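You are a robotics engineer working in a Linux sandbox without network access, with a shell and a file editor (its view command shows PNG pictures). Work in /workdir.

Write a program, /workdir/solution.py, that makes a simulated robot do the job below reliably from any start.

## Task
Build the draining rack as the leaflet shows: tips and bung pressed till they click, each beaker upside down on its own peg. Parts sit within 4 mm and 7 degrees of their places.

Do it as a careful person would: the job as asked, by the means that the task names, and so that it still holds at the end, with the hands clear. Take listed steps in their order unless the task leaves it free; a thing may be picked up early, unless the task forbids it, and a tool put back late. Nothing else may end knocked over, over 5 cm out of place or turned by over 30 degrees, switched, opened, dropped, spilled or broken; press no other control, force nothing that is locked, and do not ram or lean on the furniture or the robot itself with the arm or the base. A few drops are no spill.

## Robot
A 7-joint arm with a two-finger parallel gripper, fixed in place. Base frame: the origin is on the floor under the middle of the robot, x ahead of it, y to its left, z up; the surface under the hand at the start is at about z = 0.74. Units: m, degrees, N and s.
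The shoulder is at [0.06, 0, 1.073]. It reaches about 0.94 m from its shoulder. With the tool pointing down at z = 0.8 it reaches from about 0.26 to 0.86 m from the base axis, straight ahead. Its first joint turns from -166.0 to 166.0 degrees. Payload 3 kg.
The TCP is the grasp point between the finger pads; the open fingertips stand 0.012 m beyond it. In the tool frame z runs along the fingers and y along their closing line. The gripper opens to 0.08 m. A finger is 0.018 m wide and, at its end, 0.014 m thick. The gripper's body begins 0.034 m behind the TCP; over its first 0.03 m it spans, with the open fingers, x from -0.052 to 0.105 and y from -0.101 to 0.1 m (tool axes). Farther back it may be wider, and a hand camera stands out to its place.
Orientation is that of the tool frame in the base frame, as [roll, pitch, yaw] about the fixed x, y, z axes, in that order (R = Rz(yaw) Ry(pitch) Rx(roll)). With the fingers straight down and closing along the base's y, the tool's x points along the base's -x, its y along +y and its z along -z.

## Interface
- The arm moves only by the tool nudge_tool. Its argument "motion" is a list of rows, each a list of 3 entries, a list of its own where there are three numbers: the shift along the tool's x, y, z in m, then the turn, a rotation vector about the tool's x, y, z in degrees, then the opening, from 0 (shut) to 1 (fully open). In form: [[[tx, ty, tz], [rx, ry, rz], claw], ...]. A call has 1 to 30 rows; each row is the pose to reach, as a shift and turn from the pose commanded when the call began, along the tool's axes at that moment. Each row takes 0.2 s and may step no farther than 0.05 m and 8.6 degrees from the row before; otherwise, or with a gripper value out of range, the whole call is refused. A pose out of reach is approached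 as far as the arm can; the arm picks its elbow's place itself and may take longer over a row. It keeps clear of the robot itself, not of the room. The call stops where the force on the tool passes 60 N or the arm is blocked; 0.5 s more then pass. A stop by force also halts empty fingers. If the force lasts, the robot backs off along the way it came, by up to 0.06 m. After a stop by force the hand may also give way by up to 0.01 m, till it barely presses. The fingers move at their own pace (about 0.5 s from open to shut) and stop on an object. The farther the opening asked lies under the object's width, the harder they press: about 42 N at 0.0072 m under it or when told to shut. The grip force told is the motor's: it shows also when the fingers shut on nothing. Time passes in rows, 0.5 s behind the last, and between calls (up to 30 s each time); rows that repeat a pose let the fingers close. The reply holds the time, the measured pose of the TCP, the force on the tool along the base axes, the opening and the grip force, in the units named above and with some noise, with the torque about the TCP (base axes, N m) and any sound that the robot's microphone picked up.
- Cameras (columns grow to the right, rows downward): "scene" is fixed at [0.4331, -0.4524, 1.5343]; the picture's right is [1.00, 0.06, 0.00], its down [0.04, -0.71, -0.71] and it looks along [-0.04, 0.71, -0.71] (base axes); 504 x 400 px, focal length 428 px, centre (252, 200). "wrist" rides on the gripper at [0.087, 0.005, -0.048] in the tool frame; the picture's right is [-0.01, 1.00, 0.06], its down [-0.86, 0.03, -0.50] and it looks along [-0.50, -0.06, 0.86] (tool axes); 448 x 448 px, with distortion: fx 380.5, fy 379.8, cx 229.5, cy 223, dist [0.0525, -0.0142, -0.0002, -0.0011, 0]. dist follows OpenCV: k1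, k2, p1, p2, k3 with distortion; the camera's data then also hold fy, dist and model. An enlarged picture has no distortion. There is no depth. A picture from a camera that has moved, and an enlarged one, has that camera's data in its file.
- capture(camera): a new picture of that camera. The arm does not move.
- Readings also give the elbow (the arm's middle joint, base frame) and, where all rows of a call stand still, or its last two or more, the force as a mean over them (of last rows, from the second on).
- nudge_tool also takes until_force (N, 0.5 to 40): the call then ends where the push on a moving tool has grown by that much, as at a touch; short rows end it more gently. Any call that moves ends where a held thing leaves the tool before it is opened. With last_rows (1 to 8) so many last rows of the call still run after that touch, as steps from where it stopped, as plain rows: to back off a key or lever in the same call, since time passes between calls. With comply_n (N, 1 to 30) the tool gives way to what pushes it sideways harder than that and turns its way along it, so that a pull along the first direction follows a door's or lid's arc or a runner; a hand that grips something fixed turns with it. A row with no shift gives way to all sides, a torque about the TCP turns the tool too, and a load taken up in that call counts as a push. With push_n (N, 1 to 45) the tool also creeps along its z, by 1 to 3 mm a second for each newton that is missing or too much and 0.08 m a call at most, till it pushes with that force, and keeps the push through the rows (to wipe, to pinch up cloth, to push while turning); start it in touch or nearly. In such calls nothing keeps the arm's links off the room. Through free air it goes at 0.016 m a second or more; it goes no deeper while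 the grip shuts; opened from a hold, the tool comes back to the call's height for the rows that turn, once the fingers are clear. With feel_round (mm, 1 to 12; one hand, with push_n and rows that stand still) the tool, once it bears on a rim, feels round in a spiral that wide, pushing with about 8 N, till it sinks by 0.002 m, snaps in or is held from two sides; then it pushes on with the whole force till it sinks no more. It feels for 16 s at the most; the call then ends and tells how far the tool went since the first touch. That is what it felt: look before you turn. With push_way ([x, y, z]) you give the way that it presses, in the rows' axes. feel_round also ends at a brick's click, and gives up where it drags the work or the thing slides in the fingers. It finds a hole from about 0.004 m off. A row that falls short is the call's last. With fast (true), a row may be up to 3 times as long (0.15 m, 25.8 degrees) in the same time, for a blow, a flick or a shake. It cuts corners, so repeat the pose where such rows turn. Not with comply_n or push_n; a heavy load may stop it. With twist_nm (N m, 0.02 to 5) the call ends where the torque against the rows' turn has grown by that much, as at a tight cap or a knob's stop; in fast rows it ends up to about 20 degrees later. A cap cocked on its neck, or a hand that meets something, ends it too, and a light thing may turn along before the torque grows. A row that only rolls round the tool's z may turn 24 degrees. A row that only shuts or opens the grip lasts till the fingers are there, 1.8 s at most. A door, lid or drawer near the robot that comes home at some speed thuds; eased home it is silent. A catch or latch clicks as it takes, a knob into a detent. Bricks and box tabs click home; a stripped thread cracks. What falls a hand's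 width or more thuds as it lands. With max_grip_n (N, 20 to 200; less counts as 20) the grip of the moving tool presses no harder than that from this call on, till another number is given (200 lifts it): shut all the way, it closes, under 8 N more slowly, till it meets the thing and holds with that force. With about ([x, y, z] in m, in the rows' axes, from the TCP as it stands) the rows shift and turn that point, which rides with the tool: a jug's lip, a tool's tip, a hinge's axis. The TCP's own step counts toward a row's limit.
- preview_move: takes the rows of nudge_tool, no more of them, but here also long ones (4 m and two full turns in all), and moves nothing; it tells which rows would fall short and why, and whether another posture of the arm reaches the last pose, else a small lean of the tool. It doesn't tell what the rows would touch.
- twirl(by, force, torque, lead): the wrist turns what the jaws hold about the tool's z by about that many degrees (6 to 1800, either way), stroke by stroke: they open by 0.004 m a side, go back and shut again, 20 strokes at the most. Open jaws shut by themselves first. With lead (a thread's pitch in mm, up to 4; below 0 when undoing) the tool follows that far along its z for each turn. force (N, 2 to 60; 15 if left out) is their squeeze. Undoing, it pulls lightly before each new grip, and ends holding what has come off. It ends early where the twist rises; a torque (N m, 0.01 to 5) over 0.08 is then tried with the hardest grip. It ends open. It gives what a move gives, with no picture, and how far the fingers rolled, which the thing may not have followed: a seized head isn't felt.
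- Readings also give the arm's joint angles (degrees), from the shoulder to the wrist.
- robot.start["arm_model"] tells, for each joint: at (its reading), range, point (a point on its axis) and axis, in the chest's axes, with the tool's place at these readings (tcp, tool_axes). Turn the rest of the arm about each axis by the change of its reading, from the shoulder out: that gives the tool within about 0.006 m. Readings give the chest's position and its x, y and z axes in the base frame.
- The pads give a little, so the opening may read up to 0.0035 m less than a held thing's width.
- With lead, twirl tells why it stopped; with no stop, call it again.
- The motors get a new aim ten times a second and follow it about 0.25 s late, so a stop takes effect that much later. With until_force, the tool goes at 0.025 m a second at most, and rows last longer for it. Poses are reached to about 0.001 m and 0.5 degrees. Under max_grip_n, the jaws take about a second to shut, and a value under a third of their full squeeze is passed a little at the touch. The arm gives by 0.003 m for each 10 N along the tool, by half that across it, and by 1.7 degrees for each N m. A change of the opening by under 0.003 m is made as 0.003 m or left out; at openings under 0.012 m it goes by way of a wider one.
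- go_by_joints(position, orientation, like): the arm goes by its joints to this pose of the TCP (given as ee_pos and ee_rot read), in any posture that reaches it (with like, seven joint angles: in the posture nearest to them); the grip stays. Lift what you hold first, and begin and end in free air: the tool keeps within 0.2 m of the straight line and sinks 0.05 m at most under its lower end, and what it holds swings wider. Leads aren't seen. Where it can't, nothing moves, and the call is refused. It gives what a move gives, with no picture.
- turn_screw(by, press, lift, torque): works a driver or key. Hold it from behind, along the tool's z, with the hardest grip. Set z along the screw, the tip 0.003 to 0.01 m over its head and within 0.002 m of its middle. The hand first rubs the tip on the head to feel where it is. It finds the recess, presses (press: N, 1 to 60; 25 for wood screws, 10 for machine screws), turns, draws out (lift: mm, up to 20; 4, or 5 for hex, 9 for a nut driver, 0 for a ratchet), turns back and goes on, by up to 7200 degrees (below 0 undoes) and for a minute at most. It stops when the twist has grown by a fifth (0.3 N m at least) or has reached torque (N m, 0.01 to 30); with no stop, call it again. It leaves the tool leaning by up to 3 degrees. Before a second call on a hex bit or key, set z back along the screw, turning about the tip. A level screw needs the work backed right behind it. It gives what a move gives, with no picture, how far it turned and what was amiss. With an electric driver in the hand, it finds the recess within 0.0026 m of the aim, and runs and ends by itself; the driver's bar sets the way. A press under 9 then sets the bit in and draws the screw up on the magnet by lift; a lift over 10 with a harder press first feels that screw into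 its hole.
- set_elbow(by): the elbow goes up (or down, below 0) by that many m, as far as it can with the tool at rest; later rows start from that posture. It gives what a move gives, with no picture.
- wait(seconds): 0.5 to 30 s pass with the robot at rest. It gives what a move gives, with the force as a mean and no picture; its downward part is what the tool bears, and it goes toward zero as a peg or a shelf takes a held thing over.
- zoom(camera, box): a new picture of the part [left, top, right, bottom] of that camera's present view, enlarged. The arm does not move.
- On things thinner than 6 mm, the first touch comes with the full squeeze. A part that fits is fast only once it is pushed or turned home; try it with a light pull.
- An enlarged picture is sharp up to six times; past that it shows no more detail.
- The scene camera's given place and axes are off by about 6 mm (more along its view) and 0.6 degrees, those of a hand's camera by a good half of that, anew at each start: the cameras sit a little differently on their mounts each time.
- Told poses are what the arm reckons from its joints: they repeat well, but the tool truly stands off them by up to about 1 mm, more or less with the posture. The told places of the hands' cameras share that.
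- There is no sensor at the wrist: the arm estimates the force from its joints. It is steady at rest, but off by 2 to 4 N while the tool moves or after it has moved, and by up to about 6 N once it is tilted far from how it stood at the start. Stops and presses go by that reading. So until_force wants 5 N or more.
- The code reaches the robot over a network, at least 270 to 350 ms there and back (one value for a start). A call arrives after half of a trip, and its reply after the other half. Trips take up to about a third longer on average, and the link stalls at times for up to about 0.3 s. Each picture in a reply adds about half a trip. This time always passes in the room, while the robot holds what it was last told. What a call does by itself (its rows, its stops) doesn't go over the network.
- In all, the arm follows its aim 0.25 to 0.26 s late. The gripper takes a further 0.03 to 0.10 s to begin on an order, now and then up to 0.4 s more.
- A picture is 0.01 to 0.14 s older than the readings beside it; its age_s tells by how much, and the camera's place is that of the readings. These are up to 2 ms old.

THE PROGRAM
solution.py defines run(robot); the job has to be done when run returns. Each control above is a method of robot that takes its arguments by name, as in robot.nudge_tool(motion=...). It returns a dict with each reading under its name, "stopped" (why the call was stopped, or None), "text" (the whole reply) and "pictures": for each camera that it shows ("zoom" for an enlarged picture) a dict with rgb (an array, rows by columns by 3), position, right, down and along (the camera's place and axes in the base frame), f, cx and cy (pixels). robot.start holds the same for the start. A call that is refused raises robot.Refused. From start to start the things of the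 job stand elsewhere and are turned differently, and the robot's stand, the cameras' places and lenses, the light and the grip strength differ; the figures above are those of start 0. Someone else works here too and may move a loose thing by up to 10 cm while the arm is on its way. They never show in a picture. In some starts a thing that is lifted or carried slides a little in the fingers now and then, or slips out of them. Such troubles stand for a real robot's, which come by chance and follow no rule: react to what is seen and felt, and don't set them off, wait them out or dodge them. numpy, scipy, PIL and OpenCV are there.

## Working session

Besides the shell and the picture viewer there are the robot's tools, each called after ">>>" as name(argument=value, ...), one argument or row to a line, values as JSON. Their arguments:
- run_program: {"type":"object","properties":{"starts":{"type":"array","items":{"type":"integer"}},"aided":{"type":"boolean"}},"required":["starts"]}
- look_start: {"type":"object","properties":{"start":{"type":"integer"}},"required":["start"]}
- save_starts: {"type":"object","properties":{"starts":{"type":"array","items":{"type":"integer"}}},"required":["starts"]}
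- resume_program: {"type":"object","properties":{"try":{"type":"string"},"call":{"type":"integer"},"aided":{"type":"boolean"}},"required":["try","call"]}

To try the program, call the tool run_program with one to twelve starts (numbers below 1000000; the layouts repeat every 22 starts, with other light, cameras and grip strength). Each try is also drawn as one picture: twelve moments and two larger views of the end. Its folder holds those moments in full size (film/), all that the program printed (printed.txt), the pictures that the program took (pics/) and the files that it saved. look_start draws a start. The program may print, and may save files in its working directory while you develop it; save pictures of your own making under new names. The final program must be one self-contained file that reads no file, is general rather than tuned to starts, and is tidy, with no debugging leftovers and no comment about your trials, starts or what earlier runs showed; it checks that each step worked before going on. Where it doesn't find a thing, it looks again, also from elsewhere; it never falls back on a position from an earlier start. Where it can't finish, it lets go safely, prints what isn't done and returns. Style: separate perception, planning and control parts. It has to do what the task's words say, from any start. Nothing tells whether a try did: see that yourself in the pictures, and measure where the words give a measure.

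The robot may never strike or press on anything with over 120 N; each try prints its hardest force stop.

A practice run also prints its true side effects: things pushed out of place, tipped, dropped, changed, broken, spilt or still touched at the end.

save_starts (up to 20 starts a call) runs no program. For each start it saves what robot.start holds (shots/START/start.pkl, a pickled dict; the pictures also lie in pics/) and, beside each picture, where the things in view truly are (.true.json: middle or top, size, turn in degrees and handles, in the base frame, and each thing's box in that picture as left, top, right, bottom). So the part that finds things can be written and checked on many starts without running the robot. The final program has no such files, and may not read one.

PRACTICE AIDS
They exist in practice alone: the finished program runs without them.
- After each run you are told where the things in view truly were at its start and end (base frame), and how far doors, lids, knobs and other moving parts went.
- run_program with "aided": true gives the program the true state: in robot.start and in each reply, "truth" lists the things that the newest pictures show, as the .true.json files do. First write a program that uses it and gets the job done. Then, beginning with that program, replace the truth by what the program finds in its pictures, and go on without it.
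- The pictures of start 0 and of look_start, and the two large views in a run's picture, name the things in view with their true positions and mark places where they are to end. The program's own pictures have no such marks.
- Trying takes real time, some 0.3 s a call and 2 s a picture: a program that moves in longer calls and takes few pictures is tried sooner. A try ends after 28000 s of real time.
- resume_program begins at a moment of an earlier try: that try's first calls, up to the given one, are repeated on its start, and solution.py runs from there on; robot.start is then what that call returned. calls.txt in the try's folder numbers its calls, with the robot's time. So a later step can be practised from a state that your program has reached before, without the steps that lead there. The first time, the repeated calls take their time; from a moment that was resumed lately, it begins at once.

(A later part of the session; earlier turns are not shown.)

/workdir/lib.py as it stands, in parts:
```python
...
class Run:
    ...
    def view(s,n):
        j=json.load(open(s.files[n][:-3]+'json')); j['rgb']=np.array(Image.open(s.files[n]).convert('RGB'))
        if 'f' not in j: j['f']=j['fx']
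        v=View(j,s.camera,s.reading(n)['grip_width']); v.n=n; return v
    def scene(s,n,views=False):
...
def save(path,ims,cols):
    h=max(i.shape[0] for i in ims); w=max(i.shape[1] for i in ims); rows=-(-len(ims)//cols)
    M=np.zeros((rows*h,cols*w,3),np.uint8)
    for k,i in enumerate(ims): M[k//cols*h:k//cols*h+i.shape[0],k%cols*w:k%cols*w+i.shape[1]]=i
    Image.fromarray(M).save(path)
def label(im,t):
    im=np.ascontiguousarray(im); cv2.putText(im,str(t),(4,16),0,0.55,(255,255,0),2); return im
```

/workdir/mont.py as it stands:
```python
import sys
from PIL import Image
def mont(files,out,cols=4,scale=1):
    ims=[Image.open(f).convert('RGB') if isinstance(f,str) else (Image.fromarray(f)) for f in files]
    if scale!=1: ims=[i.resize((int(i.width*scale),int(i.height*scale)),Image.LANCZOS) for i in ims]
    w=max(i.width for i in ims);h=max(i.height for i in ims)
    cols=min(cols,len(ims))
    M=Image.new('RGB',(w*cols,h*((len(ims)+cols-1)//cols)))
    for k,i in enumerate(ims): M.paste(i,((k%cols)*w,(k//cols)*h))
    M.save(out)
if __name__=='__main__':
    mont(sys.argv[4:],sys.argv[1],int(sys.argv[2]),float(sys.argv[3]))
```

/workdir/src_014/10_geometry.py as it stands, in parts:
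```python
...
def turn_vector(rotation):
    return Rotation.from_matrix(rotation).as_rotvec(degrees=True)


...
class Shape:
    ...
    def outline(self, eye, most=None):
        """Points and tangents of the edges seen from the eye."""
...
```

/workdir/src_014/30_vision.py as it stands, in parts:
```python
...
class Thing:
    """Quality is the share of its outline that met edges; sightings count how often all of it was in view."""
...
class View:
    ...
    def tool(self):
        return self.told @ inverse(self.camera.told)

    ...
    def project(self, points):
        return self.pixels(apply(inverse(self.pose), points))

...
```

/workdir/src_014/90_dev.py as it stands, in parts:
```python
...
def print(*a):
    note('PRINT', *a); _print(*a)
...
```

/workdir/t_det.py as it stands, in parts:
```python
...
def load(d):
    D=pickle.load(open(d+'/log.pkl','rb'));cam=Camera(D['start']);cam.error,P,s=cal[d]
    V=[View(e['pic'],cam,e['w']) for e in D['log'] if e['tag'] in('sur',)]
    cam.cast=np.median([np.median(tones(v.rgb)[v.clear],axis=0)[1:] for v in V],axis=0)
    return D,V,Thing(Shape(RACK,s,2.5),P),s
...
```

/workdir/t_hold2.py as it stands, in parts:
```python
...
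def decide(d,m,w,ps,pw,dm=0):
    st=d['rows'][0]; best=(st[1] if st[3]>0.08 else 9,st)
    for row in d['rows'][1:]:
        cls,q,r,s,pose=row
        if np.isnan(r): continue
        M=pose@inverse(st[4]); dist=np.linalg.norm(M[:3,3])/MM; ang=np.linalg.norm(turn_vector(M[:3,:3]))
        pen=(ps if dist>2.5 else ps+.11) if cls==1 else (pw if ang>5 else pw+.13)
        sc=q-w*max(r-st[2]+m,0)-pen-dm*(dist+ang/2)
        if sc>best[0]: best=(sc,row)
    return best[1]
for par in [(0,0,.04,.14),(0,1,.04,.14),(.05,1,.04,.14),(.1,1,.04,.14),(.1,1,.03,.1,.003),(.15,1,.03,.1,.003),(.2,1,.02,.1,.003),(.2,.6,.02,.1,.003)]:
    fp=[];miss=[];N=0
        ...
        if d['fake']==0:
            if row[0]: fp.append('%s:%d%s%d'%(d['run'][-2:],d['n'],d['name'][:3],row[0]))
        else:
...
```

```bash
cd /workdir && cat > t_hold3.py <<'E'
from lib import *
D=[d for k in (1,2,3,4) for d in pickle.load(open('/tmp/h%d.pkl'%k,'rb'))]
ims=[]
for run,n in [('014_start32',257),('014_start33',220),('013_start2',166),('014_start28',59),('014_start24',164),('014_start25',108)]:
    d=[d for d in D if d['run'].endswith(run) and d['n']==n and d['fake']==0][0]
    st=d['rows'][0]
    print(run,n,d['name'],'first',d['first'])
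    for cls,q,r,s,pose in d['rows']:
        M=pose@inverse(st[4]); print('   ',cls,'q %.2f r %.2f s %.2f'%(q,r,s),M[:3,3]*1000,turn_vector(M[:3,:3]))
    R=Run(run); k=R.scene(0).kinds[d['name']]
    g=max(i+1 for i,c in enumerate(R.calls) if 'max_grip_n' in c[1] and i<n)
    ns=[g-1]+[m for m,_,_ in R.D['held'] if g<m<=n][-2:]
    for m in (ns+[ns[-1]])[:3]:
        v=R.view(m); t=Thing(k.shape,v.tool@d['prior'],k)
        px=v.project(t.corners); c=(px.min(0)+px.max(0))/2; h=(px.max(0)-px.min(0)).max()/2+12
        z=150/h; M=np.array([[z,0,150-z*c[0]],[0,z,150-z*c[1]]])
        im=cv2.warpAffine(v.rgb,M,(300,300),flags=cv2.INTER_CUBIC)
        _,p,_,_=outline(t.shape,v,inverse(v.pose)@t.pose)
        for u,w in (p@M[:,:2].T+M[:,2])[::2]: cv2.circle(im,(int(round(u)),int(round(w))),0,(255,0,0),-1)
        ims.append(label(im,m))
save('/tmp/s.png',ims,6)
E
python3 t_hold3.py
```

```text
014_start32 257 insert first True
    0 q 0.72 r 0.92 s 0.90 [-0. -0.  0.] [ 0. -0.  0.]
    1 q 0.79 r 0.69 s 0.90 [ 0.44 -0.01  3.57] [-0.06 -1.32  0.02]
    1 q 0.78 r 0.68 s 0.90 [ 0.38 -0.    3.86] [-0.07 -1.36  0.02]
    1 q 0.77 r 0.65 s 0.90 [ 0.3  -0.01  4.34] [-0.09 -1.42  0.03]
    2 q 0.81 r 0.69 s 0.90 [ 2.14 -0.12  3.92] [-0.14 -2.49 -0.01]
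    2 q 0.79 r 0.66 s 0.89 [ 4.39 -0.21  4.75] [-0.21 -4.08 -0.1 ]
    2 q 0.76 r 0.87 s 0.90 [-1.51  0.06  0.84] [ 0.02  0.68 -0.04]
014_start33 220 insert first True
    0 q 0.57 r 0.81 s 0.90 [-0.  0.  0.] [-0.  0. -0.]
    1 q 0.70 r 0.59 s 0.90 [ 0.01 -0.03  4.55] [-0.01 -1.74  0.02]
    1 q 0.69 r 0.64 s 0.90 [ 0.03 -0.03  3.75] [-0.02 -1.45  0.01]
    1 q 0.66 r 0.57 s 0.89 [-0.06 -0.03  5.28] [-0.01 -1.94  0.02]
    2 q 0.72 r 0.61 s 0.89 [ 1.68 -0.01  5.05] [-0.   -3.01  0.02]
    2 q 0.69 r 0.73 s 0.90 [-3.43 -0.07  1.99] [-0.05  1.46  0.02]
    2 q 0.69 r 0.73 s 0.90 [-3.55 -0.08  2.03] [-0.05  1.52  0.03]
013_start2 166 hoop first False
    0 q 0.70 r 0.76 s 0.57 [ 0.  0. -0.] [ 0. -0.  0.]
    1 q 0.80 r 0.60 s 0.60 [-0.02 -0.1   6.5 ] [-0.08 -0.11 -0.  ]
    1 q 0.80 r 0.60 s 0.61 [-0.07 -0.1   6.61] [-0.07 -0.15 -0.01]
    1 q 0.70 r nan s 0.57 [-0.04 -0.01  0.22] [-0.   -0.05 -0.  ]
    2 q 0.84 r 0.62 s 0.59 [ 0.88 -0.01  6.48] [ 0.11 -2.57 -0.16]
    2 q 0.83 r 0.61 s 0.60 [ 0.27 -0.07  6.61] [ 0.01 -1.33 -0.08]
    2 q 0.83 r 0.62 s 0.59 [2.1  0.07 5.65] [ 0.09 -2.39 -0.05]
014_start28 59 dish first False
    0 q 0.47 r 0.73 s 0.17 [-0.  0.  0.] [-0. -0.  0.]
    1 q 0.63 r 0.65 s 0.17 [-1.12  0.03  2.05] [ 0.07 -0.9  -0.48]
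    1 q 0.55 r 0.49 s 0.32 [-5.03  0.09 22.8 ] [ 0.  -2.3 -0.6]
    1 q 0.52 r 0.71 s 0.17 [-0.59  0.02  1.  ] [ 0.05  0.06 -0.21]
    2 q 0.78 r 0.66 s 0.18 [-6.73 -0.03  5.85] [-0.09  6.97 -0.51]
    2 q 0.78 r 0.65 s 0.17 [-0.4   0.01  0.51] [-0.01  3.1  -0.48]
    2 q 0.77 r 0.65 s 0.17 [-2.13  0.03  2.02] [-0.    4.09 -0.56]
014_start24 164 hoop first False
    0 q 0.71 r 0.74 s 0.47 [0. 0. 0.] [-0. -0.  0.]
    1 q 0.76 r 0.64 s 0.50 [-0.03  0.02  2.86] [-0.04 -0.22 -0.1 ]
    1 q 0.76 r 0.64 s 0.50 [0.02 0.05 2.77] [-0.06 -0.2  -0.18]
    1 q 0.72 r 0.67 s 0.45 [-0.04  0.02 -6.02] [ 0.03 -0.   -0.01]
    2 q 0.79 r 0.66 s 0.50 [0.73 0.09 2.63] [-0.04 -1.67 -0.28]
    2 q 0.78 r 0.66 s 0.50 [0.96 0.16 2.69] [-0.06 -2.58 -0.45]
    2 q 0.77 r 0.66 s 0.50 [0.82 0.19 2.96] [-0.09 -2.87 -0.59]
014_start25 108 grate first False
    0 q 0.72 r 0.89 s 0.79 [-0.  0.  0.] [ 0.  0. -0.]
    1 q 0.89 r 0.88 s 0.79 [-0.48 -0.01  0.71] [-0.05 -0.23 -0.01]
    1 q 0.89 r 0.88 s 0.79 [-0.5  -0.01  0.72] [-0.05 -0.22 -0.01]
    1 q 0.89 r 0.88 s 0.79 [-0.52 -0.01  0.74] [-0.05 -0.2  -0.01]
    2 q 0.90 r 0.88 s 0.85 [-0.24  0.04  0.67] [ 0.01 -0.71 -0.05]
    2 q 0.90 r 0.88 s 0.85 [-0.32  0.03  0.7 ] [ 0.01 -0.64 -0.04]
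    2 q 0.90 r 0.88 s 0.85 [-0.28  0.03  0.67] [ 0.01 -0.61 -0.05]
```

View /tmp/s.png

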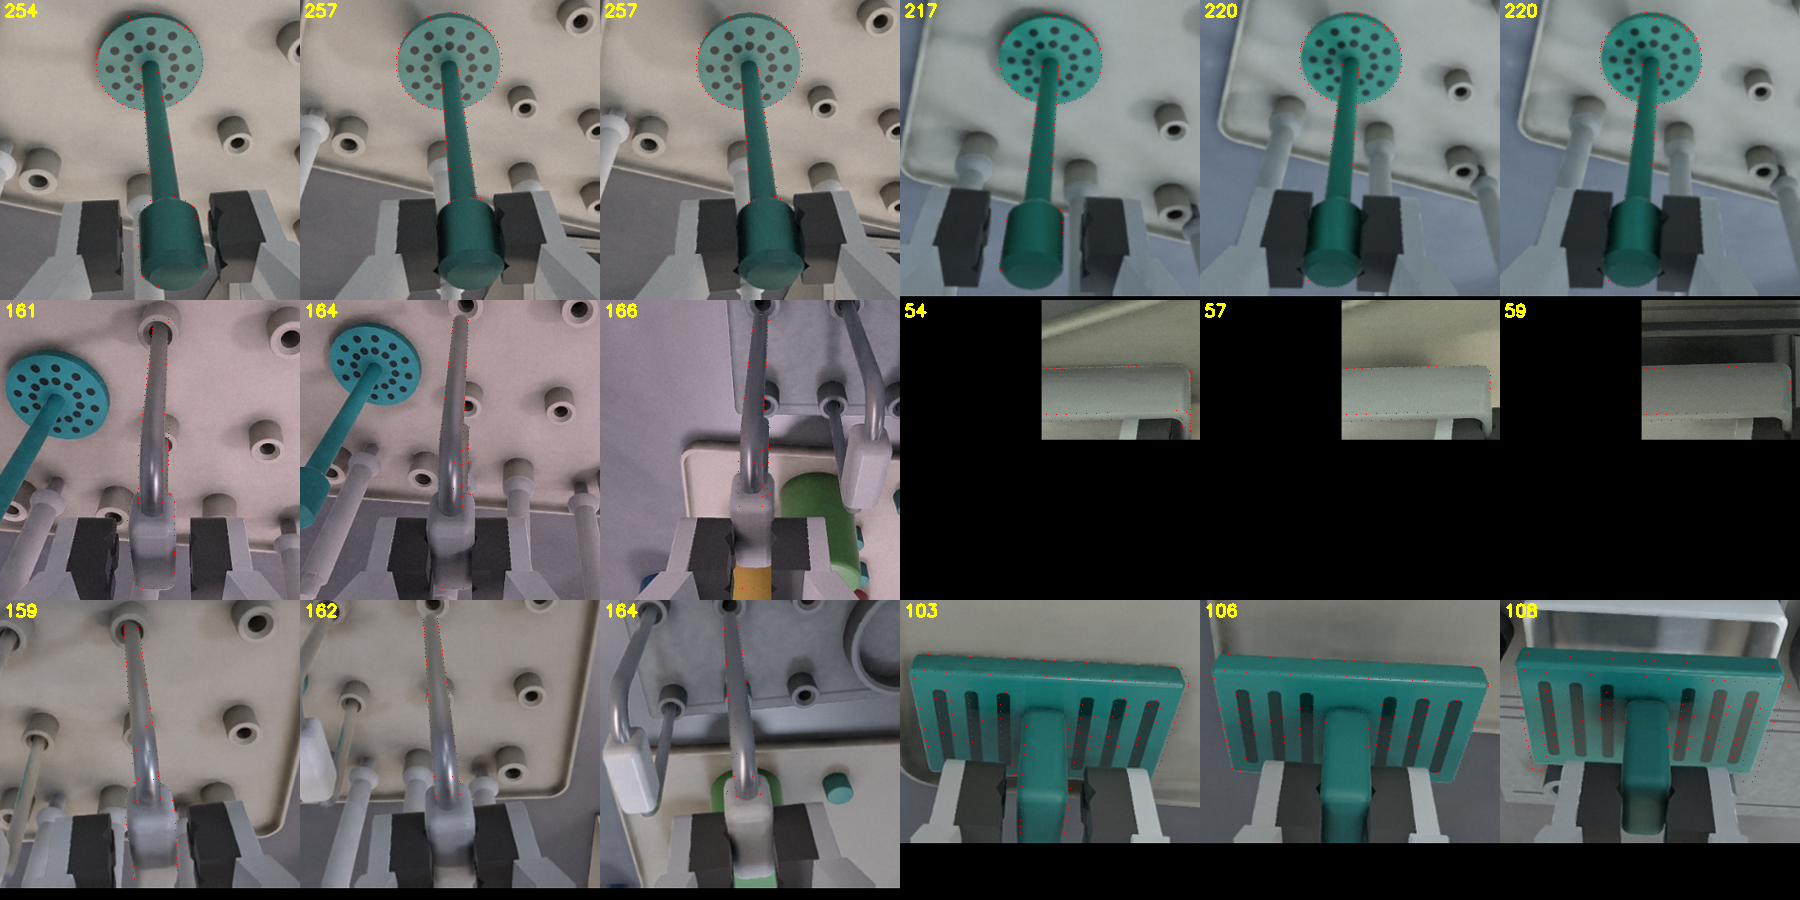

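```bash
cd /workdir && python3 - <<'E'
s=open('t_hold2.py').read()
s=s.replace("pen=(ps if dist>2.5 else ps+.11) if cls==1 else (pw if ang>5 else pw+.13)","pen=ps if cls==1 else pw")
s=s[:s.index('for par in')]+"for par in [(.12,1,.02,.1,.002),(.12,1,.02,.12,.002),(.12,1,.01,.12,.002),(.12,1,.03,.12,.001),(.1,1,.03,.12,.002),(.15,1,0,.1,.002)]:"+s[s.index('\n    fp=[]'):]
s=s.replace("fp.append('%s:%d%s%d'%(d['run'][-2:],d['n'],d['name'][:3],row[0]))","M=row[4]@inverse(d['true']); fp.append('%s:%d%s%d(%.0f,%.0f)'%(d['run'][-2:],d['n'],d['name'][:3],row[0],np.linalg.norm(M[:3,3])/MM,np.linalg.norm(turn_vector(M[:3,:3]))))")
open('t_hold2.py','w').write(s)
E
python3 t_hold2.py
```

```text
945
(0.12, 1, 0.02, 0.1, 0.002) 20 23:85bea1(2,0) 24:164hoo1(3,1) 24:561bea1(8,2) 25:108gra1(3,0) 25:417tip2(4,3) 28:59dis2(1,4) 32:257ins1(4,1) 29:399tip2(8,9) 30:158hoo1(18,0) 30:386tip1(3,0) 33:220ins1(5,1) 33:222ins1(4,2) 35:334tip2(1,5) 35:475bea1(2,1) t2:166hoo1(7,0) t3:469tip2(1,3) t7:430tip2(7,25) t7:432tip2(6,9) t7:481tip2(1,4) t7:510tip2(4,4) 
     miss 46 325 {'hoop': 13, 'pot': 6, 'pot!': 3, 'hoop!': 4, 'tip!': 8, 'beaker!': 2, 'beaker': 1, 'grate!': 1, 'dish!': 2, 'dish': 5, 'insert': 1}
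(0.12, 1, 0.02, 0.12, 0.002) 19 23:85bea1(2,0) 24:164hoo1(3,1) 24:561bea1(8,2) 25:108gra1(3,0) 25:417tip2(4,3) 28:59dis2(1,4) 32:257ins1(4,1) 29:399tip2(8,9) 30:158hoo1(18,0) 30:386tip1(3,0) 33:220ins1(5,1) 33:222ins1(4,2) 35:334tip2(1,5) 35:475bea1(2,1) t2:166hoo1(7,0) t7:430tip2(7,25) t7:432tip2(6,9) t7:481tip2(1,4) t7:510tip2(4,4) 
     miss 45 325 {'hoop': 13, 'pot': 6, 'pot!': 2, 'hoop!': 4, 'tip!': 8, 'beaker!': 2, 'beaker': 1, 'grate!': 1, 'dish!': 2, 'dish': 5, 'insert': 1}
(0.12, 1, 0.01, 0.12, 0.002) 20 23:85bea1(2,0) 24:164hoo1(3,1) 24:561bea1(8,2) 25:108gra1(3,0) 25:417tip2(4,3) 28:59dis2(1,4) 32:257ins1(4,1) 29:399tip2(8,9) 30:158hoo1(18,0) 30:386tip1(3,0) 33:220ins1(5,1) 33:222ins1(4,2) 35:334tip2(1,5) 35:475bea1(2,1) t1:532bea1(1,0) t2:166hoo1(7,0) t7:430tip2(7,25) t7:432tip2(6,9) t7:481tip2(1,4) t7:510tip2(4,4) 
     miss 41 325 {'pot': 4, 'pot!': 3, 'hoop!': 4, 'tip!': 8, 'beaker!': 2, 'beaker': 1, 'grate!': 1, 'hoop': 11, 'dish!': 2, 'dish': 4, 'insert': 1}
(0.12, 1, 0.03, 0.12, 0.001) 18 23:85bea1(2,0) 24:561bea1(8,2) 25:108gra1(3,0) 25:417tip2(4,3) 28:59dis2(1,4) 32:257ins1(4,1) 29:399tip2(8,9) 30:158hoo1(18,0) 30:386tip1(3,0) 33:220ins1(5,1) 33:222ins1(4,2) 35:334tip2(1,5) 35:475bea1(2,1) t2:166hoo1(7,0) t7:430tip2(7,25) t7:432tip2(6,11) t7:481tip2(1,4) t7:510tip2(4,4) 
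     miss 47 325 {'hoop': 15, 'pot': 6, 'pot!': 2, 'hoop!': 4, 'tip!': 8, 'beaker!': 2, 'beaker': 1, 'grate!': 1, 'dish!': 2, 'dish': 5, 'insert': 1}
(0.1, 1, 0.03, 0.12, 0.002) 19 23:85bea1(2,0) 24:164hoo1(3,1) 24:561bea1(8,2) 25:108gra1(3,0) 25:417tip2(4,3) 28:59dis2(1,4) 32:257ins1(4,1) 29:399tip2(8,9) 30:158hoo1(5,0) 30:386tip1(3,0) 33:220ins1(5,1) 35:334tip2(1,5) 35:475bea1(2,1) t1:532bea1(1,0) t2:166hoo1(7,0) t7:430tip2(7,25) t7:432tip2(6,9) t7:481tip2(1,4) t7:510tip2(1,3) 
     miss 51 325 {'hoop': 19, 'pot': 6, 'pot!': 3, 'hoop!': 3, 'tip!': 8, 'beaker!': 2, 'beaker': 1, 'grate!': 1, 'dish!': 2, 'dish': 5, 'insert': 1}
(0.15, 1, 0, 0.1, 0.002) 18 23:85bea1(2,0) 24:561bea1(8,2) 25:108gra1(3,0) 25:417tip2(4,3) 28:59dis2(1,4) 32:257ins1(4,1) 29:399tip2(8,9) 30:158hoo1(18,0) 30:386tip1(3,0) 33:220ins1(5,1) 33:222ins1(4,2) 35:334tip2(1,5) 35:475bea1(2,1) t2:166hoo1(7,0) t7:430tip2(7,25) t7:432tip2(6,9) t7:481tip2(3,4) t7:510tip2(4,4) 
     miss 40 325 {'pot': 6, 'pot!': 1, 'hoop!': 5, 'tip!': 8, 'beaker!': 2, 'grate!': 1, 'hoop': 10, 'dish!': 2, 'dish': 4, 'insert': 1}
```

```bash
cd /workdir && sed -i "s/^for run,n in .*/for run,n in eval(sys.argv[1]):/; s/    for cls,q,r,s,pose in d\['rows'\]:/    for cls,q,r,s,pose in [d['rows'][i] for i in (0,1,4,5)]:/" t_hold3.py && python3 t_hold3.py "[('014_start29',399),('014_start25',417),('014_start35',334),('013_start7',430),('013_start7',510),('014_start30',158)]"
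```

```text
014_start29 399 tip first True
    0 q 0.62 r 0.75 s 0.28 [ 0.  0. -0.] [ 0.  0. -0.]
    1 q 0.64 r 0.71 s 0.26 [ 0.7  -0.06 -0.61] [-0.   -0.1   0.01]
    2 q 0.80 r 0.77 s 0.28 [0.13 0.02 0.21] [ 0.01 -2.41  0.07]
    2 q 0.80 r 0.71 s 0.31 [-3.22  0.12  2.67] [ 0.05 -2.22  0.08]
014_start25 417 tip first False
    0 q 0.63 r 0.82 s 0.41 [ 0. -0.  0.] [ 0. -0. -0.]
    1 q 0.65 r 0.81 s 0.40 [-0.15  0.01  0.14] [0.01 0.09 0.  ]
    2 q 0.84 r 0.67 s 0.41 [ 3.18 -0.06 -2.01] [-0.04  2.93  0.07]
    2 q 0.82 r 0.67 s 0.41 [ 3.31 -0.09 -2.12] [-0.05  3.87  0.09]
014_start35 334 tip first True
    0 q 0.64 r 0.76 s 0.41 [0. 0. 0.] [-0.  0.  0.]
    1 q 0.78 r 0.75 s 0.42 [-0.55  0.03  0.61] [ 0.   -0.14  0.  ]
    2 q 0.81 r 0.68 s 0.41 [ 0.07 -0.1  -0.16] [-0.05  2.96 -0.04]
    2 q 0.79 r 0.62 s 0.40 [ 0.47 -0.19 -0.56] [-0.07  4.71 -0.06]
013_start7 430 tip first False
    0 q 0.05 r 0.85 s 0.42 [-0.  0.  0.] [-0. -0.  0.]
    1 q 0.18 r 0.26 s 0.42 [-0.16 -0.09 -3.57] [-0.    0.04 -0.  ]
    2 q 0.58 r 0.15 s 0.40 [-5.03 -0.03 -4.97] [-0.13 24.75 -0.2 ]
    2 q 0.37 r 0.17 s 0.42 [-8.06 -0.01 -2.92] [-0.12 19.71 -0.17]
013_start7 510 tip first False
    0 q 0.73 r 0.88 s 0.39 [ 0.  0. -0.] [-0.  0.  0.]
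    1 q 0.72 r nan s 0.39 [ 0.12  0.01 -0.14] [0.  0.2 0. ]
    2 q 0.89 r 0.78 s 0.40 [ 0.91  0.11 -0.94] [0.07 3.32 0.02]
    2 q 0.89 r 0.77 s 0.39 [ 1.1   0.07 -1.1 ] [0.06 4.14 0.02]
014_start30 158 hoop first False
    0 q 0.60 r 0.72 s 0.57 [0. 0. 0.] [-0.  0. -0.]
    1 q 0.67 r 0.43 s 0.61 [-0.06  0.15 17.53] [-0.16 -0.03  0.43]
    2 q 0.74 r 0.61 s 0.50 [5.09 0.32 6.  ] [ 0.15 -6.87 -0.08]
    2 q 0.71 r 0.65 s 0.48 [5.8  0.36 5.58] [ 0.23 -8.88 -0.16]
```

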